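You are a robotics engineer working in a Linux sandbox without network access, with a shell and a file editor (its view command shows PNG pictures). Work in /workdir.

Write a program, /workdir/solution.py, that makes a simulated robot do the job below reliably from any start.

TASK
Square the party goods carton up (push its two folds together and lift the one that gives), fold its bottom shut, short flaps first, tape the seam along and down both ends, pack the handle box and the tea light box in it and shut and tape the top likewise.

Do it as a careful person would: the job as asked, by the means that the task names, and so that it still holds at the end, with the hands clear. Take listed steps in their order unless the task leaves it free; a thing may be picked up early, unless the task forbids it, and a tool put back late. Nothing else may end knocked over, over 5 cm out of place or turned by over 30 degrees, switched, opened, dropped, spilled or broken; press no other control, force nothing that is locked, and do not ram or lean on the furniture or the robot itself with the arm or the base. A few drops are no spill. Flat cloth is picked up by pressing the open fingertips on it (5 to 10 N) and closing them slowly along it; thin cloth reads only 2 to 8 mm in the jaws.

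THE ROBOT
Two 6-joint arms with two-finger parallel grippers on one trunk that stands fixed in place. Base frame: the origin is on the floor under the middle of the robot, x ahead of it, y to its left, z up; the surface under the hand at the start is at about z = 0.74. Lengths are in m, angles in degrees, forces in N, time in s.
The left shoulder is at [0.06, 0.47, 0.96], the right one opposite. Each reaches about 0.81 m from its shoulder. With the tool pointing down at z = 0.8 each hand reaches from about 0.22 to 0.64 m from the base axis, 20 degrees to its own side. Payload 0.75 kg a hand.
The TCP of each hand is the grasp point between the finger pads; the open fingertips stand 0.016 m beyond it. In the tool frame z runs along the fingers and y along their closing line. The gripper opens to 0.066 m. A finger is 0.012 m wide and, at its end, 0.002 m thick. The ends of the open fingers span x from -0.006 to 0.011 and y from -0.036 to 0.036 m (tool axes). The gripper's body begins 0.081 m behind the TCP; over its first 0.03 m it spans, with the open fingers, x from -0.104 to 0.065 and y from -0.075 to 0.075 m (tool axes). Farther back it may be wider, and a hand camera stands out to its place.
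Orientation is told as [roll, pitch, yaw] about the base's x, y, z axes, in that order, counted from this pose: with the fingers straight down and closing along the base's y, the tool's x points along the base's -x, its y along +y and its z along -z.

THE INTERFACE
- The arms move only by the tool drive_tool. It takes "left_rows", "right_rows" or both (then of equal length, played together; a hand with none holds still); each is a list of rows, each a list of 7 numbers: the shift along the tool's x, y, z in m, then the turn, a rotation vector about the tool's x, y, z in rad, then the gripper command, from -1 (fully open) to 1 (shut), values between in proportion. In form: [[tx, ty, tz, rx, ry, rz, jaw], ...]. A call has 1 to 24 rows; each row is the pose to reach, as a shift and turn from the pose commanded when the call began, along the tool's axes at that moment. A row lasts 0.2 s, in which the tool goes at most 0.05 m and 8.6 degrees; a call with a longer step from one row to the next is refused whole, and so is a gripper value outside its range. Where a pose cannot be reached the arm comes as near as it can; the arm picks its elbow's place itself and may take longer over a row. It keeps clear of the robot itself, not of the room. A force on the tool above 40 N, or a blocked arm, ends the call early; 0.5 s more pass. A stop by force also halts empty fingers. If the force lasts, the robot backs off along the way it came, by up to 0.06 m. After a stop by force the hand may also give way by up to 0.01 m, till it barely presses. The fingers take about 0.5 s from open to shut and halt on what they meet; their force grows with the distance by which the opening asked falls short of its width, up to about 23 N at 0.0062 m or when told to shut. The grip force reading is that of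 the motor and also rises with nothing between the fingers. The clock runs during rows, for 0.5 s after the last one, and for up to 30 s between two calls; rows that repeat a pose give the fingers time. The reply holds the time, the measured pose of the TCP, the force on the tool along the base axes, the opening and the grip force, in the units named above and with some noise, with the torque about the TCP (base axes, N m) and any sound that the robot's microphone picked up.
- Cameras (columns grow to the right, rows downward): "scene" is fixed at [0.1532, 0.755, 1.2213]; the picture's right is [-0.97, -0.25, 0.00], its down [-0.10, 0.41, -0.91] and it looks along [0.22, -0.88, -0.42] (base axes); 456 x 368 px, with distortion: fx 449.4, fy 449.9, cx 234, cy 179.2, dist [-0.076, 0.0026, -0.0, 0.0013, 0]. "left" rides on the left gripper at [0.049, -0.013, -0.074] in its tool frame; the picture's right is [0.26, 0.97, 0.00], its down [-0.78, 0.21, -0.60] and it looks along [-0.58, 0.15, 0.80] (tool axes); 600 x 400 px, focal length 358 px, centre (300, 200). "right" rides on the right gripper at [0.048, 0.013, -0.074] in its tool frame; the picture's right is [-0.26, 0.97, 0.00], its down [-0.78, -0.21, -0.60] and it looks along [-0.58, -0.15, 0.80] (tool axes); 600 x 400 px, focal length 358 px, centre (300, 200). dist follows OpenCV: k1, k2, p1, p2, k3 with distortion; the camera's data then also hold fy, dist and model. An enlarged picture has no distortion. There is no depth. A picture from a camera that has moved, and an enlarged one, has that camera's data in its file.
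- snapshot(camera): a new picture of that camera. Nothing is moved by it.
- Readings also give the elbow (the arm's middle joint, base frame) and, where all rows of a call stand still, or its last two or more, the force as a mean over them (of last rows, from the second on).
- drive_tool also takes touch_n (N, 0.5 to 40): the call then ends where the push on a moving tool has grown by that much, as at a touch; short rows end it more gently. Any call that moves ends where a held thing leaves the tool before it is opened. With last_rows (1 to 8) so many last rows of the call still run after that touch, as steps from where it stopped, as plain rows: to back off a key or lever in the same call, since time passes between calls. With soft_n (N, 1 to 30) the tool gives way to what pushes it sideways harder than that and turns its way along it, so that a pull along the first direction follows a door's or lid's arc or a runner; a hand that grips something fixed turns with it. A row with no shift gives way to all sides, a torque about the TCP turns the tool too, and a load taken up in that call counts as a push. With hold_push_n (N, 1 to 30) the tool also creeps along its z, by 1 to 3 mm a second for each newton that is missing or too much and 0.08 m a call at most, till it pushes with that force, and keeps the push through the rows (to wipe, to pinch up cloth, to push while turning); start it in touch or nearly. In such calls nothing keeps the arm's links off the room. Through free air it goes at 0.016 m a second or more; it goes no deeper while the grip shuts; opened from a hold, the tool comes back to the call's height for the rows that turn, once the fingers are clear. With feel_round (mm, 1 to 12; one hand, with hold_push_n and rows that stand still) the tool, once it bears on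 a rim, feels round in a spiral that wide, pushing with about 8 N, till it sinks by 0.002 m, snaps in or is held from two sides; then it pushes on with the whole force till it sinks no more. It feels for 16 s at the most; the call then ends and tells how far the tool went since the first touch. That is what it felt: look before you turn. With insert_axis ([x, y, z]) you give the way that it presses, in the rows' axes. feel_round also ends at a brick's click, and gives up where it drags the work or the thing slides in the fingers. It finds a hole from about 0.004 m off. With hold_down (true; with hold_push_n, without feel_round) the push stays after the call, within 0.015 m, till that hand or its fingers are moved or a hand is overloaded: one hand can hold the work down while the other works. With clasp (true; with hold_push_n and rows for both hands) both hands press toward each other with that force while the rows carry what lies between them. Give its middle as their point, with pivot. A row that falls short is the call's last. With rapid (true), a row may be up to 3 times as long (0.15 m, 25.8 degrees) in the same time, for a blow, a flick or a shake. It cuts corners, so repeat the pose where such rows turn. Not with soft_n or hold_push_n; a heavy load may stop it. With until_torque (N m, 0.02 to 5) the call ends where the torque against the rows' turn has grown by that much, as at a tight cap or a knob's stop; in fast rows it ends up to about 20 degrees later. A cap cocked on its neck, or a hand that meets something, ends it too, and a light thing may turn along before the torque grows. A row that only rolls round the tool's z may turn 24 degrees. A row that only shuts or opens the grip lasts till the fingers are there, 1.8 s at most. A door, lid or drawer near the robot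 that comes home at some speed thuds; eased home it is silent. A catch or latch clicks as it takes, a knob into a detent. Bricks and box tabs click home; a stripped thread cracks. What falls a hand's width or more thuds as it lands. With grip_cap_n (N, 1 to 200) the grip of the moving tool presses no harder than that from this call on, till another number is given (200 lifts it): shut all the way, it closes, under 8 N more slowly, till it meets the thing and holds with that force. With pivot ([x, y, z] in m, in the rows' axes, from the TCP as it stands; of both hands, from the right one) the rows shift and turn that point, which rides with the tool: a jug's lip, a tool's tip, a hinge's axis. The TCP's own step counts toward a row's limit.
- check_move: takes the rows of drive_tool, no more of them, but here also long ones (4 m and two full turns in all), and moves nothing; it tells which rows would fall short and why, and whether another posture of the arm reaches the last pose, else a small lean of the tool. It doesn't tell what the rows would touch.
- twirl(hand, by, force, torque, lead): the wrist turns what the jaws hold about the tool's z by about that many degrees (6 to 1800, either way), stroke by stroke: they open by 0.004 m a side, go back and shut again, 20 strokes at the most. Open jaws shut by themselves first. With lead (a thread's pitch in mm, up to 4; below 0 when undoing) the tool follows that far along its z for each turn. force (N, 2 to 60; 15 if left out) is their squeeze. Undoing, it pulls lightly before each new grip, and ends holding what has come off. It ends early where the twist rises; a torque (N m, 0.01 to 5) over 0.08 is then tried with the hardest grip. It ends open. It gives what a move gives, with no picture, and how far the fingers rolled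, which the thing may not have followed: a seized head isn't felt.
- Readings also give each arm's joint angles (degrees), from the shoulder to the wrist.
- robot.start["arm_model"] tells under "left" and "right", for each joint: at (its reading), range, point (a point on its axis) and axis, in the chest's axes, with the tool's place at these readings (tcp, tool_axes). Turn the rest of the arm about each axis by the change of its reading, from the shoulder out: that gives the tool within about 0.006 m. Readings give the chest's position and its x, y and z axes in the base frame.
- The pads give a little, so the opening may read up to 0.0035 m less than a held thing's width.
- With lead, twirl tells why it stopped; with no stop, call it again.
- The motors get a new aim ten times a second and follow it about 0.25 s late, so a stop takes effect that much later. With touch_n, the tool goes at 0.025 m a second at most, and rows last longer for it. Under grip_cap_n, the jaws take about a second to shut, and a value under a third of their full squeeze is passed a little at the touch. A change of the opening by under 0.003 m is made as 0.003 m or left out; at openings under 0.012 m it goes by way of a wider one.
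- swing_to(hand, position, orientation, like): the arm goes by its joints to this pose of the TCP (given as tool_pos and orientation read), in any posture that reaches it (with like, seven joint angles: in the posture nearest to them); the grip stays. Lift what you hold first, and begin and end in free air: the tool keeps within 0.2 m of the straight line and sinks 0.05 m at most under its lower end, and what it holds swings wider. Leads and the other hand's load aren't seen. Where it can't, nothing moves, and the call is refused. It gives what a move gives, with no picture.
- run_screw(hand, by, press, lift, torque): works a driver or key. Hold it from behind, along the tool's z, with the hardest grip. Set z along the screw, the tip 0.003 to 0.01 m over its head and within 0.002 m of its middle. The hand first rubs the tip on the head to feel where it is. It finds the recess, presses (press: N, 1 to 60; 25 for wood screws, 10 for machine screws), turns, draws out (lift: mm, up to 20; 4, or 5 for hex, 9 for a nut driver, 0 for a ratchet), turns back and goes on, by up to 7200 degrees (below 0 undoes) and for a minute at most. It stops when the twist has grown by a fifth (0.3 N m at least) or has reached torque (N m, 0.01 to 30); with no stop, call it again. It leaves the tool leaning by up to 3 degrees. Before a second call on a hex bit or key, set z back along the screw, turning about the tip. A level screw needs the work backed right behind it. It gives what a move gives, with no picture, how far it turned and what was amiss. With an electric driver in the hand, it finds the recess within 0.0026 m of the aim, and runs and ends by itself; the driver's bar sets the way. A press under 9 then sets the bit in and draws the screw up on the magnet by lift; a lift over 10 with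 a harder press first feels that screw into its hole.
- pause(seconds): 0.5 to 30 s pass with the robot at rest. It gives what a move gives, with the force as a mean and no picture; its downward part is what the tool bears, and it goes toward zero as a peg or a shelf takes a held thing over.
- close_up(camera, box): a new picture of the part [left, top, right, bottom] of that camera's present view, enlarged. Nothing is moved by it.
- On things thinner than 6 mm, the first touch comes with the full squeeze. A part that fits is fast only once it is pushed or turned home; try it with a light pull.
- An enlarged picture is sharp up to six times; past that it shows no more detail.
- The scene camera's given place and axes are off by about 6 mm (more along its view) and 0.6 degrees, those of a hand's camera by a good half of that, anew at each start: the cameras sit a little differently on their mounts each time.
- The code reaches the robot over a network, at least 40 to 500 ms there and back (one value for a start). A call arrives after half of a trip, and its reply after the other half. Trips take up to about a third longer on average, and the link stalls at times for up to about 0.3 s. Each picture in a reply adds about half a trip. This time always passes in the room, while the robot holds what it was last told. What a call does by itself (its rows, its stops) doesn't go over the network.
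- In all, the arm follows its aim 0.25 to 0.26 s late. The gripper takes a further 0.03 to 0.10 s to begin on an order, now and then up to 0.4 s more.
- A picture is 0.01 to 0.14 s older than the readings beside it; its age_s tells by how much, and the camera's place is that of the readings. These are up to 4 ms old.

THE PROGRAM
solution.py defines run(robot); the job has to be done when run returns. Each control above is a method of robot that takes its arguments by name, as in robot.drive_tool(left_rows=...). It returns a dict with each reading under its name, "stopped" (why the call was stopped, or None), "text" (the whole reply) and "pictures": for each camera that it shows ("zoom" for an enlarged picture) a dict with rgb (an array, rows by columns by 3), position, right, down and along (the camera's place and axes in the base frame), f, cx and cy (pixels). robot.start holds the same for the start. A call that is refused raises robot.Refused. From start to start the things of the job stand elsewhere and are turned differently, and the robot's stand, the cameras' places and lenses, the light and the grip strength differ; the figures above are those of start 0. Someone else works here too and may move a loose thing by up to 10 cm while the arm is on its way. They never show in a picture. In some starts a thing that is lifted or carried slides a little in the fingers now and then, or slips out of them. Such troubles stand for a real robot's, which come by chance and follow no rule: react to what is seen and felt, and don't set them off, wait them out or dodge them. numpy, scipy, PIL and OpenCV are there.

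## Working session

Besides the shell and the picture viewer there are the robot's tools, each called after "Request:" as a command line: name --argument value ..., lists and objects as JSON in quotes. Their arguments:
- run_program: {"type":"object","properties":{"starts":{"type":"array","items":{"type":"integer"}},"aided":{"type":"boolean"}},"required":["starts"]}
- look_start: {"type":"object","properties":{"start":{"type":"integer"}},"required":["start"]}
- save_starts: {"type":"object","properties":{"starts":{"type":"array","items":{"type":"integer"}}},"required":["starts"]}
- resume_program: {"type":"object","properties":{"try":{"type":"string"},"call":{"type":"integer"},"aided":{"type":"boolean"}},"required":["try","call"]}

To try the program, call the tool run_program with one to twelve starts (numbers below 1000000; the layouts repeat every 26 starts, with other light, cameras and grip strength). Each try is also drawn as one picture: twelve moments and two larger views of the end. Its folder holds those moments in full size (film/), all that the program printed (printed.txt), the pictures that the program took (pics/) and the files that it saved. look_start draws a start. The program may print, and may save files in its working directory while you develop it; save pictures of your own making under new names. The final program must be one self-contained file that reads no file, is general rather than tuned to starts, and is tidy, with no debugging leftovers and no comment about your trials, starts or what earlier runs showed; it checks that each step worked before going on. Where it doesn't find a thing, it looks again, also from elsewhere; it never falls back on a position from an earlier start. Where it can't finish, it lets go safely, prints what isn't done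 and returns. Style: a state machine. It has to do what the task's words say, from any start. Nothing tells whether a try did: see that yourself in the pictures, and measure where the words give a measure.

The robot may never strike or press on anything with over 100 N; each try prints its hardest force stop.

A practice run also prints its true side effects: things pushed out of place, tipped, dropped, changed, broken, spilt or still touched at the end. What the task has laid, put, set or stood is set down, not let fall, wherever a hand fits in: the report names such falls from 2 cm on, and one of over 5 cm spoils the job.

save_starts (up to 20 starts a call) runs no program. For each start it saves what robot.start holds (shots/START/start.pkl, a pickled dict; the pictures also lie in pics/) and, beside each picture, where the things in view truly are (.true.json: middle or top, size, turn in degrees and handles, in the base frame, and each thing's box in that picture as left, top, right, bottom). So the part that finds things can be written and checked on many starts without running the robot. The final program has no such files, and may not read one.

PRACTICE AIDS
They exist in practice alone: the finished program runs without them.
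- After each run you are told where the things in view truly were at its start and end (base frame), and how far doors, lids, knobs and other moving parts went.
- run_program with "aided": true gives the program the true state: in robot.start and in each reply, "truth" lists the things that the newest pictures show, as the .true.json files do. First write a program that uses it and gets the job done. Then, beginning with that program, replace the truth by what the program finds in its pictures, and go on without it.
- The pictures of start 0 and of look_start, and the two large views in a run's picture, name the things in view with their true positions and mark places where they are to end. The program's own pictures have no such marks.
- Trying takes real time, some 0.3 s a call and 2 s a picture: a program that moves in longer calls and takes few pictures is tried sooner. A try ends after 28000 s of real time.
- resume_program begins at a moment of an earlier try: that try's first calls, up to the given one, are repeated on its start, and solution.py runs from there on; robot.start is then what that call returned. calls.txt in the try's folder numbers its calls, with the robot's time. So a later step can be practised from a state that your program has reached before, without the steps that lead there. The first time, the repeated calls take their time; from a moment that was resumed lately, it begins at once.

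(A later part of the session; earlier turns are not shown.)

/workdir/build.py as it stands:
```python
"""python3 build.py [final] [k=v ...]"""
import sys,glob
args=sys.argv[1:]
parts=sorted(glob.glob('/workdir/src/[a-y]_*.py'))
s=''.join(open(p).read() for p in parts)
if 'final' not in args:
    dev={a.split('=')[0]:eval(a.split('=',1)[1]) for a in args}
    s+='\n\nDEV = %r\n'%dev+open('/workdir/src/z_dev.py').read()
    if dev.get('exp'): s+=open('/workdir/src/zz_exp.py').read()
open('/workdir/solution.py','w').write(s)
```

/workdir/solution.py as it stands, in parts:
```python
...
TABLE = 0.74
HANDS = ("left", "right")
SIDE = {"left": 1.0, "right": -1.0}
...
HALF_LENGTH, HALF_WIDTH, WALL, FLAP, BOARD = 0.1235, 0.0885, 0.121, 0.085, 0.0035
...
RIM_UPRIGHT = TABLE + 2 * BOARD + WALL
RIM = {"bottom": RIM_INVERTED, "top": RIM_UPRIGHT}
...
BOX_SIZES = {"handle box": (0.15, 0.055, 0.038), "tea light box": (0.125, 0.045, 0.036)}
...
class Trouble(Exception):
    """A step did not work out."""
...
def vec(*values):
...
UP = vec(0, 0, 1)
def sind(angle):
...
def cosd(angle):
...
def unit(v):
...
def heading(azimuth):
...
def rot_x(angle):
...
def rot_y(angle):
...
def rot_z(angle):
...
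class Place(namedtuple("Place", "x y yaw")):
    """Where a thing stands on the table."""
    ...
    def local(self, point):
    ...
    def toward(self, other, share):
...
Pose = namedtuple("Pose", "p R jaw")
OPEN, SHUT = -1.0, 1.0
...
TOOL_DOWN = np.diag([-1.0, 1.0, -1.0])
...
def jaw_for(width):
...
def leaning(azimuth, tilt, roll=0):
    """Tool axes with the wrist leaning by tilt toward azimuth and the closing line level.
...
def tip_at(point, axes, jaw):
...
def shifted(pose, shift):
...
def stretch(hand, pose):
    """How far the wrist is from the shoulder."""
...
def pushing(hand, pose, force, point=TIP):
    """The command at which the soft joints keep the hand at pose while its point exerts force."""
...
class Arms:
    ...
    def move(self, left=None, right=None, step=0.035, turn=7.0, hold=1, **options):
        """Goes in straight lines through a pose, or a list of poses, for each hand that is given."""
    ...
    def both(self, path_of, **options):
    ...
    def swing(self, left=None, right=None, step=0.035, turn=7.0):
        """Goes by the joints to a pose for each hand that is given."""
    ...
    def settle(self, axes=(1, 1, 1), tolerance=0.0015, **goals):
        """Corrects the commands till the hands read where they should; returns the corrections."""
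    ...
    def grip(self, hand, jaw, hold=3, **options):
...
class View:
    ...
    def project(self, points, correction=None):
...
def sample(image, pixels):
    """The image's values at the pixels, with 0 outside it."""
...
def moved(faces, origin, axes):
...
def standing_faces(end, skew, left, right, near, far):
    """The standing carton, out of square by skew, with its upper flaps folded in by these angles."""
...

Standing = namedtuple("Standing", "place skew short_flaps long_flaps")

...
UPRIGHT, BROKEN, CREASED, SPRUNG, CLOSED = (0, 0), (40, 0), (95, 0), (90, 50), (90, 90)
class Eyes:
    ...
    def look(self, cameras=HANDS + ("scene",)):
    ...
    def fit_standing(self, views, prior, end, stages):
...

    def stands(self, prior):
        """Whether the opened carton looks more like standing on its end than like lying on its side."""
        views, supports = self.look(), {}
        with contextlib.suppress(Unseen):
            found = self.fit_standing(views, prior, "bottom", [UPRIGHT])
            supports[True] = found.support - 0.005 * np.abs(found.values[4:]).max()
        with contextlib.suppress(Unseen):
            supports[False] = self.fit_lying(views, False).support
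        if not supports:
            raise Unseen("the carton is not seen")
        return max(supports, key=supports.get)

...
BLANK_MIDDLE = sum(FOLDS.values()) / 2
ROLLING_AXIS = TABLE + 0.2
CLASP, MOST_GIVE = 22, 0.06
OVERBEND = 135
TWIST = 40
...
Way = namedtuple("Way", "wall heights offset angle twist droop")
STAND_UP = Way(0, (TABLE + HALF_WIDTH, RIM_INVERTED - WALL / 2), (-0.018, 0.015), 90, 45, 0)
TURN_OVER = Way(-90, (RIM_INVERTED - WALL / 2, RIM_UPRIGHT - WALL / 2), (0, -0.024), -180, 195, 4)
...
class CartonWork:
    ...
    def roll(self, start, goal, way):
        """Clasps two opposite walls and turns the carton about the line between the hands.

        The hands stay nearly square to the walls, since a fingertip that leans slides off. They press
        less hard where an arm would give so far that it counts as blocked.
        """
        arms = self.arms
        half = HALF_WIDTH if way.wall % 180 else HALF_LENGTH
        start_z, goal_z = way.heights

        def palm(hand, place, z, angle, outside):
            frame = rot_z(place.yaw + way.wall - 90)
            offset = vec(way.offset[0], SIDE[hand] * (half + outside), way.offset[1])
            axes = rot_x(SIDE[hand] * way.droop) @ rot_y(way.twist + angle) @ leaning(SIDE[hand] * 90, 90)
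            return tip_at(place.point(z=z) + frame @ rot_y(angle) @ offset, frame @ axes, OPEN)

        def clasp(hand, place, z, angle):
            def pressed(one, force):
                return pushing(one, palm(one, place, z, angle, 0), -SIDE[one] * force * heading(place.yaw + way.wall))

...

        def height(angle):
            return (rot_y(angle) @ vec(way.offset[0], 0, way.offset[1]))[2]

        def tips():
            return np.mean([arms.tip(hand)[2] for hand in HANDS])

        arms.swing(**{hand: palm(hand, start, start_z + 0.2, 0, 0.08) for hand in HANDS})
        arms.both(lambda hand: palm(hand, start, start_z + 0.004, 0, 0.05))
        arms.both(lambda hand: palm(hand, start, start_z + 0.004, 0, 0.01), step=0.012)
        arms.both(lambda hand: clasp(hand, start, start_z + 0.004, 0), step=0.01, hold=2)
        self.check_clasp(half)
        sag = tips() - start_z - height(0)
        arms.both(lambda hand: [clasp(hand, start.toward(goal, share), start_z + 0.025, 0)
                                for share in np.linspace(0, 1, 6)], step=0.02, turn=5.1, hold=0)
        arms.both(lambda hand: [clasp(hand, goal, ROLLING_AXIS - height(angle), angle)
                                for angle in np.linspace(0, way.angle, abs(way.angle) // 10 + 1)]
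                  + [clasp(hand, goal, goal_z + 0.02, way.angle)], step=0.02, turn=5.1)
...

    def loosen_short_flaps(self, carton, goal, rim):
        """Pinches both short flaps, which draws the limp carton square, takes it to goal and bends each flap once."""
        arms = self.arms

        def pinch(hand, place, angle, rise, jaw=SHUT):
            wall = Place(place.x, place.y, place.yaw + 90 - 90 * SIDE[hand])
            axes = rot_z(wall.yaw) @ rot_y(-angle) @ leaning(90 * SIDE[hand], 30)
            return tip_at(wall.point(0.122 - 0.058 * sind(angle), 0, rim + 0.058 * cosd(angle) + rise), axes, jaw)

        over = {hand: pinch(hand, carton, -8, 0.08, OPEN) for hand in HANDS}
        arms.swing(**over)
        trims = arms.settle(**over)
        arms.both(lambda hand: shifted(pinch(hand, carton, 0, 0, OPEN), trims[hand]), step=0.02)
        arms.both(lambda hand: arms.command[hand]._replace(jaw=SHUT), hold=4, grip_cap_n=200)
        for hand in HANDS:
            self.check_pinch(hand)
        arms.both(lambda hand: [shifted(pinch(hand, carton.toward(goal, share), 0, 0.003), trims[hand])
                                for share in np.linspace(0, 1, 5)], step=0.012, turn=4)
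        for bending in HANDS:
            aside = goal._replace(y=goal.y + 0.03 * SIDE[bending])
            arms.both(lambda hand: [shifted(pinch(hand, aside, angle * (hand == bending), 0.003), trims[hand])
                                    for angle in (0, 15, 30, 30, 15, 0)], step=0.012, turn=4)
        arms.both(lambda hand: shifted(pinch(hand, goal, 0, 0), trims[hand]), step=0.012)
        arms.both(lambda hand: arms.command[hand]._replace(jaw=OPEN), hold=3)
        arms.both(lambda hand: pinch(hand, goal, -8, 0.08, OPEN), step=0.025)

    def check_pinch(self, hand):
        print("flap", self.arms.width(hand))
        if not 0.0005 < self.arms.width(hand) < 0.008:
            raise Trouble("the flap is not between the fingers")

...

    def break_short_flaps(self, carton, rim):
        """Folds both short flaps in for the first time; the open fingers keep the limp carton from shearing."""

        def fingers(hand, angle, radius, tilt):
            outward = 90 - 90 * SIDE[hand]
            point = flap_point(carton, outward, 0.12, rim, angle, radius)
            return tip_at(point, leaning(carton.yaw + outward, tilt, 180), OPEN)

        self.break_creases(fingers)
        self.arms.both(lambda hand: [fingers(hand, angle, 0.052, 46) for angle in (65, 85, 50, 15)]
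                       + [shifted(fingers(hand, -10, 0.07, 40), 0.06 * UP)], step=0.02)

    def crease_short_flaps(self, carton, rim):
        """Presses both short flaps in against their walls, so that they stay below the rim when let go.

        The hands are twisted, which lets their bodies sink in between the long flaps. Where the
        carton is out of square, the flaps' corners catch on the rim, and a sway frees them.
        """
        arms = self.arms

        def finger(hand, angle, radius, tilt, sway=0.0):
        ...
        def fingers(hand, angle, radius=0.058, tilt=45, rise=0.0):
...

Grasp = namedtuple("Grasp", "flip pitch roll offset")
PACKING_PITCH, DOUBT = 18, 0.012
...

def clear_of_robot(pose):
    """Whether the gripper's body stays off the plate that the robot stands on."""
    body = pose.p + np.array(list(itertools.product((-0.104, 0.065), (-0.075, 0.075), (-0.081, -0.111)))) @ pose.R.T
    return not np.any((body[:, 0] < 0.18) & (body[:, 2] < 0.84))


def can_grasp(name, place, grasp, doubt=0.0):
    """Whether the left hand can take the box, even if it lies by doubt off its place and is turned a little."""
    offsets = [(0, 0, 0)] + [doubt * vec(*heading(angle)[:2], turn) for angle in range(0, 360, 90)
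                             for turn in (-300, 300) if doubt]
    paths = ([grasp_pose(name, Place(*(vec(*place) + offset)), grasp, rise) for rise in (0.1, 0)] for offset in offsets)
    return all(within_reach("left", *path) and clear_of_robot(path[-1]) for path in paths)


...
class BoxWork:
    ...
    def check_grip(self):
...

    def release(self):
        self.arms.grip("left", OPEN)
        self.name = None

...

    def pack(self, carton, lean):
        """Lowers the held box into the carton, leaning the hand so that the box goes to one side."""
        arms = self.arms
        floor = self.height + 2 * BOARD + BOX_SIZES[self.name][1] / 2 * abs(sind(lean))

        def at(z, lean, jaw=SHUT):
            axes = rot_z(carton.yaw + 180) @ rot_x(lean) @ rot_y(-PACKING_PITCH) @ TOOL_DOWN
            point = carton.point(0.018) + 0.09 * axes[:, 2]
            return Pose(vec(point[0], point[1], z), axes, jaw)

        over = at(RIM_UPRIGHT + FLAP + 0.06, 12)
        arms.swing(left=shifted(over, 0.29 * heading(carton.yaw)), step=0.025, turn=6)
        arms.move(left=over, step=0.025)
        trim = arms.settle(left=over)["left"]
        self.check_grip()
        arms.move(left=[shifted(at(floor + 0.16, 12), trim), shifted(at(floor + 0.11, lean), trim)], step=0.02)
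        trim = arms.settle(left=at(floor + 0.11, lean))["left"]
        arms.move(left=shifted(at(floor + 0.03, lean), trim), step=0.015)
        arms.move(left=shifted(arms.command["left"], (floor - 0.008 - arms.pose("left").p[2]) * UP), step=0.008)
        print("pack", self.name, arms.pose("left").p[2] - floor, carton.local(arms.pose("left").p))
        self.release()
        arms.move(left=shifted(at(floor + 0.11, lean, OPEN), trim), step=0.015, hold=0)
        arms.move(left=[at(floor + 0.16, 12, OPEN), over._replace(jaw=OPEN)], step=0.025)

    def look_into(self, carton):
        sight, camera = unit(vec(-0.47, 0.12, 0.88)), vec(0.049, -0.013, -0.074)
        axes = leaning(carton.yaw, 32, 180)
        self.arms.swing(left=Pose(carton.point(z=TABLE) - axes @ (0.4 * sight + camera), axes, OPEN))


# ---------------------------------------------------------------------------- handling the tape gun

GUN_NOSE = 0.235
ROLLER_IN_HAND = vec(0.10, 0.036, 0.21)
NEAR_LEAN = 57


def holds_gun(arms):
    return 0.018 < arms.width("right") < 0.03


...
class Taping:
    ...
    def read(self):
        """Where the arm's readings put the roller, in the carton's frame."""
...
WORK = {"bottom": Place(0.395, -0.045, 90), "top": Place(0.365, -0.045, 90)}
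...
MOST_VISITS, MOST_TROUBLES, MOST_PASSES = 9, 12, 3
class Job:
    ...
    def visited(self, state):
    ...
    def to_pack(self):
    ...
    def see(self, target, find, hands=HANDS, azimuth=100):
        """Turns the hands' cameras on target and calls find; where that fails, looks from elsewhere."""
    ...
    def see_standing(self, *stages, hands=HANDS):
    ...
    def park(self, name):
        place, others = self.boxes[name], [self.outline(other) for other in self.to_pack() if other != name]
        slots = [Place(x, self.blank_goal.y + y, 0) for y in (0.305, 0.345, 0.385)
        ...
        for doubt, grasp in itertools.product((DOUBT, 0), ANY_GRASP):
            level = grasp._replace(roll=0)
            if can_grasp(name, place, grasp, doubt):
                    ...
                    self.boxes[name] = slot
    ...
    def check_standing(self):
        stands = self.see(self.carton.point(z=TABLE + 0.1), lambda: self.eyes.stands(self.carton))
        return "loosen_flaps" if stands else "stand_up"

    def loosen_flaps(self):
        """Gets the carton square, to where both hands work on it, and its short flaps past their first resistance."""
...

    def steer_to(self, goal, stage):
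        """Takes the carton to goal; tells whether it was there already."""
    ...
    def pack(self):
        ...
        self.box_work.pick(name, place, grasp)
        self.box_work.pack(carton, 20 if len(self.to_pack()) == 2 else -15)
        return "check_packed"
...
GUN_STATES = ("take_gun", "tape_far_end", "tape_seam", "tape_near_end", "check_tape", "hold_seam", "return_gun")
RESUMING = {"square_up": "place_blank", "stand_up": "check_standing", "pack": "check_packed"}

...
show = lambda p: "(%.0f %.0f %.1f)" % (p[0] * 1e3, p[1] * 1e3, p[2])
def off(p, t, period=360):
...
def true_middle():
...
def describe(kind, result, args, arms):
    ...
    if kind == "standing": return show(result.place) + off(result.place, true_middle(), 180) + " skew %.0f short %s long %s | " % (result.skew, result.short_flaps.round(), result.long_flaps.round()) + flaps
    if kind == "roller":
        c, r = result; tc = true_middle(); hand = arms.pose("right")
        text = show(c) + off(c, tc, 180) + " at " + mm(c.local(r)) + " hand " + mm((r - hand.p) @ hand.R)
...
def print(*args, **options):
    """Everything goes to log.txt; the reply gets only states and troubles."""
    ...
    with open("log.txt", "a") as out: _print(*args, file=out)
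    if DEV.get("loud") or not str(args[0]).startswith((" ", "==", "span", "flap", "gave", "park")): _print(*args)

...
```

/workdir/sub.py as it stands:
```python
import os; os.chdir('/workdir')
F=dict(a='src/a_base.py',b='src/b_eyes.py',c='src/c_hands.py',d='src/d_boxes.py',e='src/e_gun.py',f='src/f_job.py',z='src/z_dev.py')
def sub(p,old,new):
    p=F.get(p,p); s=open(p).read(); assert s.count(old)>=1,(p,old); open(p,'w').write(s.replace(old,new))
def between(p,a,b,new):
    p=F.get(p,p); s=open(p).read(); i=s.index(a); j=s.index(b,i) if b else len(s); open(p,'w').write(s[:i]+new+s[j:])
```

```bash
cd /workdir; cp -r src /tmp/src_ctx13; cat > /tmp/p1.py <<'EOF'
import sys; sys.path.insert(0,'/workdir')
from sub import *
# ---- roll
sub('c','''ROLLING_AXIS = TABLE + 0.2
CLASP, MOST_GIVE = 22, 0.06
''','''ROLLING_AXIS = TABLE + 0.235
CLASP = 17
''')
sub('c','(-0.018, 0.015), 90, 45, 0)','(-0.03, 0.015), 90, 45, 0)')
sub('c','''        The hands stay nearly square to the walls, since a fingertip that leans slides off. They press
        less hard where an arm would give so far that it counts as blocked.
''','''        The hands stay nearly square to the walls, since a fingertip that leans slides off. The open left
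        hand meets its wall first and gives the turn; the shut right hand bears on one point opposite.
''')
sub('c','''frame @ rot_y(angle) @ offset, frame @ axes, OPEN)''','''frame @ rot_y(angle) @ offset, frame @ axes, jaws[hand])''')
sub('c','''        start_z, goal_z = way.heights
''','''        start_z, goal_z = way.heights
        jaws = {"left": OPEN, "right": SHUT}
''')
between('c','''            def pressed(one, force):''','''        def height(angle):''','''            force = -SIDE[hand] * CLASP * heading(place.yaw + way.wall)
            return pushing(hand, palm(hand, place, z, angle, 0), force)

''')
sub('c','''palm(hand, start, start_z + 0.004, 0, 0.01), step=0.012)''','''palm(hand, start, start_z + 0.004, 0, 0.01 - 0.02 * SIDE[hand]), step=0.012)''')
# ---- caged bend
between('c','    def loosen_short_flaps(','    def check_pinch','''    def break_short_flaps(self, carton, goal, rim):
        """Pinches both short flaps, which draws the limp carton square, takes it to goal and bends the flaps in.

        A fresh crease resists and then gives at once, so each flap stays caged between its hand's fingers.
        """
        arms = self.arms

        def cage(hand, place, angle, rise=0.0, jaw=None):
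            wall, lean = Place(place.x, place.y, place.yaw + 90 - 90 * SIDE[hand]), angle / 3
            opening = 0.027 * sind(angle + lean) + 0.004 * (angle > 0)
            point = wall.point(0.122 - 0.058 * sind(angle) - opening / 2 * cosd(lean), -0.01 * SIDE[hand],
                               rim + 0.058 * cosd(angle) + opening / 2 * sind(lean) + rise)
            axes = rot_z(wall.yaw) @ rot_y(lean) @ leaning(90 * SIDE[hand], 15)
            return tip_at(point, axes, jaw_for(opening) if jaw is None else jaw)

        over = {hand: cage(hand, carton, 0, 0.06, OPEN) for hand in HANDS}
        arms.swing(**over)
        trims = arms.settle(**over)
        arms.both(lambda hand: shifted(cage(hand, carton, 0, 0, OPEN), trims[hand]), step=0.02)
        arms.both(lambda hand: arms.command[hand]._replace(jaw=SHUT), hold=4, grip_cap_n=200)
        for hand in HANDS:
            self.check_pinch(hand)
        arms.both(lambda hand: [shifted(cage(hand, carton.toward(goal, share), 0, 0.002), trims[hand])
                                for share in np.linspace(0, 1, 5)], step=0.012, turn=4)
        for angle in range(8, 73, 8):
            arms.both(lambda hand: shifted(cage(hand, goal, angle), trims[hand]), step=0.005, hold=0)
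        arms.both(lambda hand: shifted(cage(hand, goal, 45, 0.07, OPEN), trims[hand]), step=0.02)

''')
between('c','    def break_short_flaps(self, carton, rim):','    def crease_short_flaps','')
# ---- states
between('f','    def loosen_flaps(self):','    def steer_to','''    def break_short_flaps(self):
        """Gets the carton square, to where both hands work on it, and its short flaps past their first resistance."""
        fresh = self.visited("break_short_flaps") == 1
        seen = self.see_standing(UPRIGHT) if fresh else self.see_standing(UPRIGHT, BROKEN)
        if not fresh and min(seen.short_flaps) > 15:
            return "crease_short_flaps"
        self.work.break_short_flaps(seen.place, WORK[self.end], RIM[self.end])
        self.carton = WORK[self.end]
        return "break_short_flaps"

    def crease_short_flaps(self):
        self.work.crease_short_flaps(self.carton, RIM[self.end])
        return "check_short_flaps"

    def check_short_flaps(self):
        """The short flaps have to stay down by themselves."""
        self.carton, folded = self.see(self.carton.point(z=RIM[self.end] - 0.06),
                                       lambda: self.eyes.short_flaps(self.carton, self.end))
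        if min(folded) > 75 or (min(folded) > 40 and self.visited("crease_short_flaps") >= MOST_PASSES):
            return "turn_for_taping"
        return "crease_short_flaps"

''')
sub('f','"loosen_flaps"','"break_short_flaps"')
sub('f','''RESUMING = {"square_up": "place_blank", "stand_up": "check_standing", "pack": "check_packed"}''','''RESUMING = {"square_up": "place_blank", "stand_up": "check_standing", "crease_short_flaps": "check_short_flaps",
            "pack": "check_packed"}''')
sub('b','''Standing = namedtuple(''','''def free_edge(views, found, end, flap):
    """The angle at which a short flap's free edge falls on the sharpest steps of colour."""
    levels = [np.log(view.rgb.astype(np.float32) + 8).transpose(2, 0, 1) for view in views]

    def sharpness(angle):
        faces = standing_faces(end, found.values[3], angle, angle, 0, 0)
        hinge, length, width = moved(faces, vec(*found.values[:2], 0), rot_z(found.values[2]))[4 * flap - 7]
        points, total = hinge + width + np.linspace(0.2, 0.8, 12)[:, None] * length, 0
        for view, channels, correction in zip(views, levels, found.corrections):
            pixels = view.project(points, correction)
            across = 2.5 * unit((pixels[-1] - pixels[0])[::-1] * (1, -1))
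            steps = [np.median(sample(level, pixels + across) - sample(level, pixels - across)) for level in channels]
            total += min(np.linalg.norm(steps), 0.7)
        return total

    return max(range(21, 115, 3), key=sharpness)


Standing = namedtuple(''')
sub('b','''    def stands(self, prior):''','''    def short_flaps(self, prior, end):
        """The standing carton and its short flaps' angles; its outline shows these only while they stand high."""
        views = self.look()
        found = self.fit_standing(views, prior, end, (BROKEN, CREASED))
        return Place(*found.values[:3]), [angle if angle < 33 else free_edge(views, found, end, flap)
                                          for flap, angle in enumerate(found.values[4:6])]

    def stands(self, prior):''')
sub('z','''    if kind == "roller":
''','''    if kind == "short_flaps": return show(result[0]) + off(result[0], true_middle(), 180) + " %s | " % np.round(result[1]) + flaps
    if kind == "roller":
''')
# ---- boxes
between('d','Grasp = namedtuple','def clear_of_robot','''Grasp = namedtuple("Grasp", "flip pitch roll skew offset")
PACKING_PITCH, PACKING_LEAN, DOUBT = 18, 22, 0.012
ANY_GRASP = sorted((Grasp(*choice) for choice in itertools.product(
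    (0, 180), range(-40, 51, 10), range(-20, 21, 10), range(-20, 21, 10), (0, 0.02, -0.02, 0.04, -0.04))),
    key=lambda grasp: abs(grasp.pitch - 10) + 3 * abs(grasp.roll) + 4 * abs(grasp.skew) + 700 * abs(grasp.offset))
PACKING_GRASPS = [Grasp(flip, PACKING_PITCH, 0, 0, 0) for flip in (0, 180)]


def grasp_pose(name, place, grasp, rise=0.0, jaw=OPEN):
    frame = rot_z(place.yaw + grasp.flip + grasp.skew) @ rot_x(grasp.roll)
    point = place.point(grasp.offset, 0, TABLE + BOX_SIZES[name][2] - 0.01)
    return Pose(point + rise * frame @ UP, frame @ rot_y(-grasp.pitch) @ TOOL_DOWN, jaw)


''')
sub('d','''    offsets = [(0, 0, 0)]''','''    if BOX_SIZES[name][1] / cosd(grasp.skew) + 0.012 * abs(sind(grasp.skew)) > 0.058:
        return False
    offsets = [(0, 0, 0)]''')
sub('f','grasp._replace(roll=0)','grasp._replace(roll=0, skew=0)')
sub('f','20 if len(self.to_pack()) == 2 else -15','PACKING_LEAN if len(self.to_pack()) == 2 else -PACKING_LEAN')
between('d','    def pack(self, carton, lean):','    def look_into','''    def pack(self, carton, lean):
        """Lowers the held box into the carton and sets it down with the hand at lean, which takes it to one side.

        The gripper's body is nearly as wide as the carton, so its ends pass the flaps' edges one after the other.
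        """
        arms, width = self.arms, BOX_SIZES[self.name][1]
        brim, floor = RIM_UPRIGHT + FLAP, self.height + 2 * BOARD + width / 2 * abs(sind(lean))
        ajar = jaw_for(min(width + 0.012, 0.066))

        def at(z, lean=PACKING_LEAN, across=0.0, jaw=SHUT):
            for more in range(10):
                axes = rot_z(carton.yaw + 180) @ rot_x(lean) @ rot_y(-PACKING_PITCH - more) @ TOOL_DOWN
                pose = Pose(vec(*(carton.point(0.018, across) + 0.09 * axes[:, 2])[:2], z), axes, jaw)
                if stretch("left", pose) < 0.59:
                    break
            return pose

        def lower(*path):
            arms.move(left=[shifted(pose, trim) for pose in path], step=0.012)
            lag = arms.pose("left").p[2] - path[-1].p[2]
            print("pack lag", round(lag, 4))
            if lag > 0.025:
                raise Trouble("the hand does not get into the carton")
            trim[2] -= np.clip(lag, -0.008, 0.008)

        over = at(brim + 0.06, across=0.018)
        arms.swing(left=shifted(over, 0.29 * heading(carton.yaw)), step=0.025, turn=6)
        arms.move(left=over, step=0.025)
        trim = arms.settle(left=over)["left"]
        self.check_grip()
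        lower(at(brim, across=0.018), at(brim - 0.025, across=-0.018))
        lower(at(brim - 0.068, across=-0.018))
        lower(at(brim - 0.072, across=0.018), at(brim - 0.118, across=0.018))
        lower(at(brim - 0.12), at(brim - 0.12, lean), at(floor + 0.025, lean))
        arms.move(left=shifted(arms.command["left"], (floor - 0.008 - arms.pose("left").p[2]) * UP), step=0.008)
        print("pack", self.name, arms.pose("left").p[2] - floor, carton.local(arms.pose("left").p))
        if arms.pose("left").p[2] > floor + 0.016:
            raise Trouble(f"the {self.name} does not come down on the carton's floor")
        self.release(ajar)
        arms.move(left=[shifted(at(brim - 0.11, side, jaw=ajar), trim) for side in (lean, PACKING_LEAN)]
                  + [at(brim + 0.06, jaw=OPEN)], step=0.02)

''')
sub('d','''    def release(self):
        self.arms.grip("left", OPEN)''','''    def release(self, jaw=OPEN):
        self.arms.grip("left", jaw)''')
sub('z','"span", "flap", "gave", "park"','"span", "flap", "gave", "park", "pack lag"')
EOF
python3 /tmp/p1.py; python3 build.py final; cat > /tmp/t.py <<'EOF'
import time
exec(open('/workdir/solution.py').read())
import pickle,glob,json
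for yaw in range(-90,90,15):
  place=Place(0.666,0.089,yaw); t=time.time()
  r=next(((d,g) for d,g in itertools.product((DOUBT,0),ANY_GRASP) if can_grasp('tea light box',place,g,d)),None)
  print(yaw,r,round(time.time()-t,1))
EOF
python3 /tmp/t.py; grep -h boxes runs/109_start21*/log.txt | head -3
```

```text
-90 (0, Grasp(flip=0, pitch=40, roll=20, skew=20, offset=-0.02)) 0.3
-75 (0.012, Grasp(flip=0, pitch=40, roll=20, skew=10, offset=-0.04)) 0.2
-60 (0.012, Grasp(flip=0, pitch=40, roll=10, skew=0, offset=-0.04)) 0.0
-45 (0.012, Grasp(flip=0, pitch=40, roll=0, skew=0, offset=-0.04)) 0.0
-30 (0.012, Grasp(flip=0, pitch=40, roll=0, skew=0, offset=-0.04)) 0.0
-15 (0.012, Grasp(flip=0, pitch=50, roll=0, skew=0, offset=-0.02)) 0.0
0 (0.012, Grasp(flip=0, pitch=50, roll=-10, skew=0, offset=-0.04)) 0.0
15 (0.012, Grasp(flip=0, pitch=40, roll=-20, skew=-10, offset=-0.04)) 0.1
30 (0, Grasp(flip=0, pitch=40, roll=-20, skew=-20, offset=-0.04)) 0.3
45 None 0.3
60 None 0.3
75 None 0.3
   [7] boxes h(532 254 -52.3)err(5 -2 -0.3) t(667 88 23.3)err(13 -14 0.3) sup 0.93 0.76
   [34] boxes h(376 197 -3.3)err(6 -27 -1.3) t(665 88 23.0)err(11 -14 0.0) sup 0.79 0.78
   [39] boxes h(377 208 -3.4)err(7 -16 -1.4) t(667 90 22.9)err(13 -12 -0.1) sup 0.75 0.80
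```

```bash
cd /workdir; python3 build.py "until='turn_for_taping'" troubles=1
```

```text
(no output)
```

Request:
run_program --starts '[13,7,3,0,21,22]' --aided true

```text
start 13: the program ran to its end; ended at 181 s after 111 calls; force stops 0; side effects: parcel right is still touched; parcel left is still touched; picture: runs/112_start13/film.png
truly, at the start (base frame, m): party goods carton middle [0.43, -0.03, 0.742], turned -90.0 degrees; handle box middle [0.366, 0.178, 0.759], turned 103.0 degrees; party goods carton inside top [0.375, -0.03, 0.828], turned -90.0 degrees; tea light box middle [0.586, 0.275, 0.758], turned 90.0 degrees; party goods carton back bottom flap middle [0.326, -0.2, 0.752], turned to 0.0 degrees (shut 90.0, open 0.0); party goods carton front bottom flap middle [0.326, -0.03, 0.742], turned to 0.0 degrees (shut 90.0, open 0.0); party goods carton left bottom flap middle [0.33, 0.005, 0.749], turned to 0.0 degrees (shut 90.0, open 0.0); party goods carton left wall middle [0.43, 0.005, 0.749], turned to 2.0 degrees (shut 90.0, open 0.0); party goods carton back wall middle [0.43, -0.2, 0.752], turned to 178.0 degrees (shut 90.0, open 0.0); party goods carton left top flap middle [0.53, 0.005, 0.749], turned to 0.0 degrees (shut 90.0, open 0.0); party goods carton back top flap middle [0.534, -0.2, 0.752], turned to 0.0 degrees (shut 90.0, open 0.0); party goods carton front top flap middle [0.534, -0.03, 0.742], turned to 0.0 degrees (shut 90.0, open 0.0)
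truly, at the end (base frame, m): party goods carton middle [0.415, -0.026, 0.742], turned -92.0 degrees; handle box middle [0.362, 0.315, 0.759], turned 174.0 degrees; tea light box middle [0.55, 0.318, 0.758], turned 176.0 degrees; party goods carton left bottom flap middle [0.319, 0.071, 0.824], turned to 0.0 degrees (shut 90.0, open 0.0); party goods carton right bottom flap middle [0.309, -0.172, 0.823], turned to 0.0 degrees (shut 90.0, open 0.0); party goods carton right wall middle [0.409, -0.176, 0.823], turned to 70.4 degrees (shut 90.0, open 0.0); party goods carton left wall middle [0.419, 0.067, 0.824], turned to 70.4 degrees (shut 90.0, open 0.0); party goods carton back wall middle [0.412, -0.083, 0.906], turned to 109.6 degrees (shut 90.0, open 0.0); party goods carton back bottom flap middle [0.309, -0.078, 0.905], turned to 0.1 degrees (shut 90.0, open 0.0); party goods carton right top flap middle [0.509, -0.18, 0.823], turned to -0.0 degrees (shut 90.0, open 0.0); party goods carton left top flap middle [0.518, 0.063, 0.824], turned to 0.0 degrees (shut 90.0, open 0.0); party goods carton front bottom flap middle [0.311, -0.022, 0.742], turned to 1.0 degrees (shut 90.0, open 0.0); party goods carton back top flap middle [0.516, -0.087, 0.906], turned to 0.1 degrees (shut 90.0, open 0.0); party goods carton front top flap middle [0.519, -0.03, 0.742], turned to 0.1 degrees (shut 90.0, open 0.0); blue tape gun middle [0.454, -0.501, 0.769], turned 10.0 degrees
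truly, parts that move: party goods carton back bottom flap turns from 90 (shut) to 0 (open) degrees: 0 at the start, 0 to 0.1 on the way, 0.1 at the end; party goods carton front bottom flap turns from 90 (shut) to 0 (open) degrees: 0 at the start, 0 to 1.5 on the way, 1 at the end; party goods carton left bottom flap turns from 90 (shut) to 0 (open) degrees: 0 at the start, 0 to 0 on the way, 0 at the end; party goods carton left wall turns from 90 (shut) to 0 (open) degrees: 2 at the start, 2 to 129.3 on the way, 70.4 at the end; party goods carton back wall turns from 90 (shut) to 0 (open) degrees: 178 at the start, 50.7 to 178 on the way, 109.6 at the end; party goods carton left top flap turns from 90 (shut) to 0 (open) degrees: 0 at the start, 0 to 0 on the way, 0 at the end; party goods carton back top flap turns from 90 (shut) to 0 (open) degrees: 0 at the start, 0 to 0.1 on the way, 0.1 at the end; party goods carton front top flap turns from 90 (shut) to 0 (open) degrees: 0 at the start, 0 to 0.2 on the way, 0.1 at the end
make_room: the handle box is not seen
stand_up: the carton is not between the hands
END bottom recover ['fold the bottom shut', 'tape the bottom', 'pack the handle box', 'pack the tea light box', 'fold the top shut', 'tape the top', 'put the tape gun back']

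start 7: the program ran to its end; ended at 194 s after 112 calls; force stops 0; side effects: none; picture: runs/112_start7/film.png
truly, at the start (base frame, m): party goods carton middle [0.387, -0.025, 0.742], turned -90.0 degrees; handle box middle [0.359, 0.245, 0.759], turned -70.0 degrees; party goods carton inside top [0.332, -0.025, 0.828], turned -90.0 degrees; tea light box middle [0.573, 0.256, 0.758], turned 177.0 degrees; party goods carton left bottom flap middle [0.287, 0.011, 0.749], turned to 0.0 degrees (shut 90.0, open 0.0); party goods carton front bottom flap middle [0.283, -0.025, 0.742], turned to 0.0 degrees (shut 90.0, open 0.0); party goods carton back bottom flap middle [0.282, -0.194, 0.752], turned to 0.0 degrees (shut 90.0, open 0.0); party goods carton left wall middle [0.387, 0.01, 0.749], turned to 2.0 degrees (shut 90.0, open 0.0); party goods carton back wall middle [0.386, -0.195, 0.752], turned to 178.0 degrees (shut 90.0, open 0.0); party goods carton left top flap middle [0.487, 0.009, 0.749], turned to 0.0 degrees (shut 90.0, open 0.0); party goods carton front top flap middle [0.491, -0.026, 0.742], turned to 0.0 degrees (shut 90.0, open 0.0); party goods carton back top flap middle [0.49, -0.196, 0.752], turned to 0.0 degrees (shut 90.0, open 0.0)
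truly, at the end (base frame, m): party goods carton middle [0.306, -0.033, 0.886], turned -89.0 degrees; handle box middle [0.37, 0.28, 0.759], turned 4.0 degrees; party goods carton inside top [0.392, -0.032, 0.941], turned -89.0 degrees; tea light box middle [0.573, 0.256, 0.758], turned 177.0 degrees; party goods carton front bottom flap middle [0.304, -0.033, 0.99], turned to -1.4 degrees (shut 90.0, open 0.0); party goods carton left bottom flap middle [0.39, 0.044, 0.934], turned to 102.5 degrees (shut 90.0, open 0.0); party goods carton right bottom flap middle [0.395, -0.115, 0.934], turned to 102.8 degrees (shut 90.0, open 0.0); party goods carton left wall middle [0.391, 0.087, 0.886], turned to 87.7 degrees (shut 90.0, open 0.0); party goods carton right wall middle [0.394, -0.157, 0.886], turned to 87.7 degrees (shut 90.0, open 0.0); party goods carton back bottom flap middle [0.48, -0.037, 0.99], turned to -1.4 degrees (shut 90.0, open 0.0)
truly, parts that move: party goods carton left bottom flap turns from 90 (shut) to 0 (open) degrees: 0 at the start, -3.8 to 162.8 on the way, 102.5 at the end; party goods carton front bottom flap turns from 90 (shut) to 0 (open) degrees: 0 at the start, -8.7 to 0.1 on the way, -1.4 at the end; party goods carton back bottom flap turns from 90 (shut) to 0 (open) degrees: 0 at the start, -5.9 to 0.2 on the way, -1.4 at the end; party goods carton left wall turns from 90 (shut) to 0 (open) degrees: 2 at the start, 2 to 129.4 on the way, 87.7 at the end; party goods carton back wall turns from 90 (shut) to 0 (open) degrees: 178 at the start, 50.6 to 178 on the way, 92.3 at the end; party goods carton left top flap turns from 90 (shut) to 0 (open) degrees: 0 at the start, 0 to 0 on the way, 0 at the end; party goods carton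 front top flap turns from 90 (shut) to 0 (open) degrees: 0 at the start, -3.8 to 4.1 on the way, 1.4 at the end; party goods carton back top flap turns from 90 (shut) to 0 (open) degrees: 0 at the start, -1.9 to 6 on the way, 0.2 at the end
END bottom turn_for_taping ['fold the bottom shut', 'tape the bottom', 'pack the handle box', 'pack the tea light box', 'fold the top shut', 'tape the top', 'put the tape gun back']

start 3: the program ran to its end; ended at 355 s after 202 calls; force stops 0; side effects: none; picture: runs/112_start3/film.png
truly, at the start (base frame, m): party goods carton middle [0.53, -0.24, 0.742], turned -103.0 degrees; handle box middle [0.357, 0.129, 0.759], turned 51.0 degrees; party goods carton inside top [0.477, -0.227, 0.828], turned -103.0 degrees; tea light box middle [0.533, 0.037, 0.758], turned -1.0 degrees; party goods carton front bottom flap middle [0.429, -0.216, 0.742], turned to 0.0 degrees (shut 90.0, open 0.0); party goods carton left bottom flap middle [0.441, -0.183, 0.749], turned to 0.0 degrees (shut 90.0, open 0.0); party goods carton back bottom flap middle [0.39, -0.381, 0.752], turned to 0.0 degrees (shut 90.0, open 0.0); party goods carton right bottom flap middle [0.385, -0.416, 0.745], turned to -0.0 degrees (shut 90.0, open 0.0); party goods carton left wall middle [0.538, -0.206, 0.749], turned to 2.0 degrees (shut 90.0, open 0.0); party goods carton back wall middle [0.491, -0.405, 0.752], turned to 178.0 degrees (shut 90.0, open 0.0); party goods carton left top flap middle [0.635, -0.229, 0.749], turned to 0.0 degrees (shut 90.0, open 0.0); party goods carton front top flap middle [0.631, -0.264, 0.742], turned to 0.0 degrees (shut 90.0, open 0.0); party goods carton back top flap middle [0.592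, -0.429, 0.752], turned to 0.0 degrees (shut 90.0, open 0.0)
truly, at the end (base frame, m): party goods carton middle [0.312, -0.037, 0.886], turned -91.0 degrees; handle box middle [0.379, 0.302, 0.759], turned -9.0 degrees; party goods carton inside top [0.399, -0.039, 0.941], turned -91.0 degrees; tea light box middle [0.567, 0.26, 0.758], turned -10.0 degrees; party goods carton front bottom flap middle [0.311, -0.037, 0.99], turned to -1.4 degrees (shut 90.0, open 0.0); party goods carton right bottom flap middle [0.398, -0.123, 0.93], turned to 107.2 degrees (shut 90.0, open 0.0); party goods carton left bottom flap middle [0.399, 0.038, 0.931], turned to 106.7 degrees (shut 90.0, open 0.0); party goods carton right wall middle [0.396, -0.164, 0.886], turned to 87.6 degrees (shut 90.0, open 0.0); party goods carton left wall middle [0.402, 0.079, 0.886], turned to 87.6 degrees (shut 90.0, open 0.0); party goods carton back bottom flap middle [0.487, -0.048, 0.99], turned to -1.4 degrees (shut 90.0, open 0.0)
truly, parts that move: party goods carton front bottom flap turns from 90 (shut) to 0 (open) degrees: 0 at the start, -4.9 to 1 on the way, -1.4 at the end; party goods carton left bottom flap turns from 90 (shut) to 0 (open) degrees: 0 at the start, -0.9 to 166.8 on the way, 106.7 at the end; party goods carton back bottom flap turns from 90 (shut) to 0 (open) degrees: 0 at the start, -4.7 to 0.3 on the way, -1.4 at the end; party goods carton right bottom flap turns from 90 (shut) to 0 (open) degrees: -0 at the start, -1.5 to 164.8 on the way, 107.2 at the end; party goods carton left wall turns from 90 (shut) to 0 (open) degrees: 2 at the start, 2 to 131.6 on the way, 87.6 at the end; party goods carton back wall turns from 90 (shut) to 0 (open) degrees: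 178 at the start, 48.4 to 178 on the way, 92.4 at the end; party goods carton left top flap turns from 90 (shut) to 0 (open) degrees: 0 at the start, 0 to 0.4 on the way, 0.1 at the end; party goods carton front top flap turns from 90 (shut) to 0 (open) degrees: 0 at the start, -2.1 to 2.9 on the way, 0.5 at the end
END bottom turn_for_taping ['fold the bottom shut', 'tape the bottom', 'pack the handle box', 'pack the tea light box', 'fold the top shut', 'tape the top', 'put the tape gun back']

start 0: the program ran to its end; ended at 277 s after 153 calls; force stops 0; side effects: none; picture: runs/112_start0/film.png
truly, at the start (base frame, m): party goods carton middle [0.271, -0.126, 0.742], turned -64.0 degrees; handle box middle [0.27, 0.193, 0.759], turned -99.0 degrees; party goods carton inside top [0.222, -0.15, 0.828], turned -64.0 degrees; tea light box middle [0.443, 0.113, 0.758], turned -46.0 degrees; party goods carton left wall middle [0.255, -0.094, 0.749], turned to 2.0 degrees (shut 90.0, open 0.0); party goods carton back wall middle [0.345, -0.279, 0.752], turned to 178.0 degrees (shut 90.0, open 0.0); party goods carton front top flap middle [0.364, -0.08, 0.742], turned to 0.0 degrees (shut 90.0, open 0.0); party goods carton left top flap middle [0.345, -0.051, 0.749], turned to 0.0 degrees (shut 90.0, open 0.0); party goods carton back top flap middle [0.438, -0.233, 0.752], turned to 0.0 degrees (shut 90.0, open 0.0); party goods carton left bottom flap middle [0.165, -0.138, 0.749], turned to 0.0 degrees (shut 90.0, open 0.0); party goods carton back bottom flap middle [0.252, -0.324, 0.752], turned to 0.0 degrees (shut 90.0, open 0.0)
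truly, at the end (base frame, m): party goods carton middle [0.316, -0.035, 0.886], turned -90.0 degrees; handle box middle [0.55, 0.212, 0.759], turned 3.0 degrees; party goods carton inside top [0.402, -0.036, 0.941], turned -90.0 degrees; tea light box middle [0.367, 0.212, 0.758], turned 4.0 degrees; party goods carton front bottom flap middle [0.314, -0.035, 0.99], turned to -1.4 degrees (shut 90.0, open 0.0); party goods carton left bottom flap middle [0.401, 0.041, 0.932], turned to 104.8 degrees (shut 90.0, open 0.0); party goods carton right bottom flap middle [0.403, -0.12, 0.932], turned to 104.7 degrees (shut 90.0, open 0.0); party goods carton left wall middle [0.403, 0.082, 0.886], turned to 87.7 degrees (shut 90.0, open 0.0); party goods carton right wall middle [0.401, -0.161, 0.886], turned to 87.7 degrees (shut 90.0, open 0.0); party goods carton back bottom flap middle [0.49, -0.044, 0.99], turned to -1.5 degrees (shut 90.0, open 0.0)
truly, parts that move: party goods carton left wall turns from 90 (shut) to 0 (open) degrees: 2 at the start, 2 to 133 on the way, 87.7 at the end; party goods carton back wall turns from 90 (shut) to 0 (open) degrees: 178 at the start, 47 to 178 on the way, 92.3 at the end; party goods carton front top flap turns from 90 (shut) to 0 (open) degrees: 0 at the start, -1.4 to 2.3 on the way, 0.4 at the end; party goods carton left top flap turns from 90 (shut) to 0 (open) degrees: 0 at the start, 0 to 0 on the way, 0 at the end; party goods carton back top flap turns from 90 (shut) to 0 (open) degrees: 0 at the start, -1.2 to 3.3 on the way, 0.6 at the end; party goods carton left bottom flap turns from 90 (shut) to 0 (open) degrees: 0 at the start, -2.7 to 163.3 on the way, 104.8 at the end; party goods carton back bottom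 flap turns from 90 (shut) to 0 (open) degrees: 0 at the start, -4.7 to 0.1 on the way, -1.5 at the end; party goods carton front bottom flap turns from 90 (shut) to 0 (open) degrees: 0 at the start, -5.3 to 1.1 on the way, -1.4 at the end
END bottom turn_for_taping ['fold the bottom shut', 'tape the bottom', 'pack the handle box', 'pack the tea light box', 'fold the top shut', 'tape the top', 'put the tape gun back']

start 21: the program ran to its end; ended at 313 s after 201 calls; force stops 0; side effects: none; picture: runs/112_start21/film.png
truly, at the start (base frame, m): party goods carton middle [0.421, -0.072, 0.742], turned -70.0 degrees; handle box middle [0.527, 0.256, 0.759], turned -52.0 degrees; party goods carton inside top [0.37, -0.091, 0.828], turned -70.0 degrees; tea light box middle [0.654, 0.102, 0.758], turned 23.0 degrees; party goods carton front bottom flap middle [0.324, -0.108, 0.742], turned to 0.0 degrees (shut 90.0, open 0.0); party goods carton left wall middle [0.409, -0.039, 0.749], turned to 2.0 degrees (shut 90.0, open 0.0); party goods carton left bottom flap middle [0.315, -0.074, 0.749], turned to 0.0 degrees (shut 90.0, open 0.0); party goods carton back wall middle [0.48, -0.231, 0.752], turned to 178.0 degrees (shut 90.0, open 0.0); party goods carton back bottom flap middle [0.383, -0.267, 0.752], turned to 0.0 degrees (shut 90.0, open 0.0); party goods carton front top flap middle [0.518, -0.035, 0.742], turned to 0.0 degrees (shut 90.0, open 0.0); party goods carton left top flap middle [0.502, -0.004, 0.749], turned to 0.0 degrees (shut 90.0, open 0.0); party goods carton back top flap middle [0.578, -0.194, 0.752], turned to 0.0 degrees (shut 90.0, open 0.0); carton leaflet middle [0.78, -0.219, 0.873], turned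 -91.0 degrees
truly, at the end (base frame, m): party goods carton middle [0.317, -0.046, 0.886], turned -88.0 degrees; handle box middle [0.37, 0.224, 0.759], turned -2.0 degrees; party goods carton inside top [0.404, -0.043, 0.941], turned -88.0 degrees; tea light box middle [0.555, 0.217, 0.758], turned 0.0 degrees; party goods carton front bottom flap middle [0.316, -0.046, 0.99], turned to -1.4 degrees (shut 90.0, open 0.0); party goods carton left bottom flap middle [0.4, 0.034, 0.932], turned to 104.7 degrees (shut 90.0, open 0.0); party goods carton right bottom flap middle [0.408, -0.127, 0.932], turned to 104.8 degrees (shut 90.0, open 0.0); party goods carton left wall middle [0.4, 0.075, 0.886], turned to 87.7 degrees (shut 90.0, open 0.0); party goods carton right wall middle [0.408, -0.168, 0.886], turned to 87.7 degrees (shut 90.0, open 0.0); party goods carton back bottom flap middle [0.492, -0.047, 0.99], turned to -1.4 degrees (shut 90.0, open 0.0)
truly, parts that move: party goods carton front bottom flap turns from 90 (shut) to 0 (open) degrees: 0 at the start, -10.6 to 1 on the way, -1.4 at the end; party goods carton left wall turns from 90 (shut) to 0 (open) degrees: 2 at the start, 2 to 125.9 on the way, 87.7 at the end; party goods carton left bottom flap turns from 90 (shut) to 0 (open) degrees: 0 at the start, 0 to 166.3 on the way, 104.7 at the end; party goods carton back wall turns from 90 (shut) to 0 (open) degrees: 178 at the start, 54.1 to 178 on the way, 92.3 at the end; party goods carton back bottom flap turns from 90 (shut) to 0 (open) degrees: 0 at the start, -10.5 to 0.1 on the way, -1.4 at the end; party goods carton front top flap turns from 90 (shut) to 0 (open) degrees: 0 at the start, -8 to 2.7 on the way, 0.8 at the end; party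 goods carton left top flap turns from 90 (shut) to 0 (open) degrees: 0 at the start, 0 to 2.4 on the way, 1.2 at the end; party goods carton back top flap turns from 90 (shut) to 0 (open) degrees: 0 at the start, 0 to 15.7 on the way, 2.3 at the end
make_room: a finger has landed on the tea light box
END bottom turn_for_taping ['fold the bottom shut', 'tape the bottom', 'pack the handle box', 'pack the tea light box', 'fold the top shut', 'tape the top', 'put the tape gun back']

start 22: the program ran to its end; ended at 581 s after 283 calls; force stops 0; side effects: none; picture: runs/112_start22/film.png
truly, at the start (base frame, m): party goods carton middle [0.386, -0.298, 0.742], turned -93.0 degrees; handle box middle [0.278, 0.023, 0.759], turned -6.0 degrees; party goods carton inside top [0.332, -0.295, 0.828], turned -93.0 degrees; tea light box middle [0.404, -0.06, 0.758], turned 87.0 degrees; small bucket middle [0.41, 0.544, 0.794], turned -102.0 degrees; small bucket middle [0.425, 0.712, 0.794], turned -76.0 degrees; party goods carton back wall middle [0.379, -0.467, 0.752], turned to 178.0 degrees (shut 90.0, open 0.0); party goods carton back bottom flap middle [0.275, -0.463, 0.752], turned to 0.0 degrees (shut 90.0, open 0.0); cord end middle [0.237, 0.473, 0.746], turned 180.0 degrees; party goods carton back top flap middle [0.482, -0.472, 0.752], turned to 0.0 degrees (shut 90.0, open 0.0); party goods carton front bottom flap middle [0.283, -0.293, 0.742], turned to 0.0 degrees (shut 90.0, open 0.0); party goods carton left wall middle [0.388, -0.262, 0.749], turned to 2.0 degrees (shut 90.0, open 0.0); party goods carton left bottom flap middle [0.288, -0.258, 0.749], turned to 0.0 degrees (shut 90.0, open 0.0); party goods carton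 front top flap middle [0.49, -0.302, 0.742], turned to 0.0 degrees (shut 90.0, open 0.0); party goods carton left top flap middle [0.488, -0.267, 0.749], turned to 0.0 degrees (shut 90.0, open 0.0); blue tape gun middle [0.444, -0.684, 0.769], turned 20.0 degrees
truly, at the end (base frame, m): party goods carton middle [0.308, -0.034, 0.886], turned -87.0 degrees; handle box middle [0.365, 0.22, 0.759], turned 3.0 degrees; party goods carton inside top [0.394, -0.029, 0.941], turned -87.0 degrees; tea light box middle [0.551, 0.217, 0.758], turned -178.0 degrees; party goods carton front bottom flap middle [0.307, -0.034, 0.99], turned to -1.2 degrees (shut 90.0, open 0.0); party goods carton right bottom flap middle [0.4, -0.113, 0.929], turned to 109.4 degrees (shut 90.0, open 0.0); party goods carton right wall middle [0.401, -0.154, 0.886], turned to 87.6 degrees (shut 90.0, open 0.0); party goods carton left bottom flap middle [0.389, 0.049, 0.929], turned to 109.2 degrees (shut 90.0, open 0.0); party goods carton left wall middle [0.388, 0.089, 0.886], turned to 87.6 degrees (shut 90.0, open 0.0); party goods carton back bottom flap middle [0.482, -0.031, 0.99], turned to -1.3 degrees (shut 90.0, open 0.0)
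truly, parts that move: party goods carton back wall turns from 90 (shut) to 0 (open) degrees: 178 at the start, 45.2 to 178 on the way, 92.4 at the end; party goods carton back bottom flap turns from 90 (shut) to 0 (open) degrees: 0 at the start, -6.9 to 0 on the way, -1.3 at the end; party goods carton back top flap turns from 90 (shut) to 0 (open) degrees: 0 at the start, -0.4 to 2.8 on the way, -0.1 at the end; party goods carton front bottom flap turns from 90 (shut) to 0 (open) degrees: 0 at the start, -5.9 to 0.2 on the way, -1.2 at the end; party goods carton left wall turns from 90 (shut) to 0 (open) degrees: 2 at the start, 2 to 134.8 on the way, 87.6 at the end; party goods carton left bottom flap turns from 90 (shut) to 0 (open) degrees: 0 at the start, -3.1 to 165 on the way, 109.2 at the end; party goods carton front top flap turns from 90 (shut) to 0 (open) degrees: 0 at the start, -1.4 to 2.8 on the way, 1.5 at the end; party goods carton left top flap turns from 90 (shut) to 0 (open) degrees: 0 at the start, 0 to 0 on the way, -0 at the end
crease_short_flaps: the left hand cannot reach [0.409 0.037 1.086]
END bottom None ['fold the bottom shut', 'tape the bottom', 'pack the handle box', 'pack the tea light box', 'fold the top shut', 'tape the top', 'put the tape gun back']
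```

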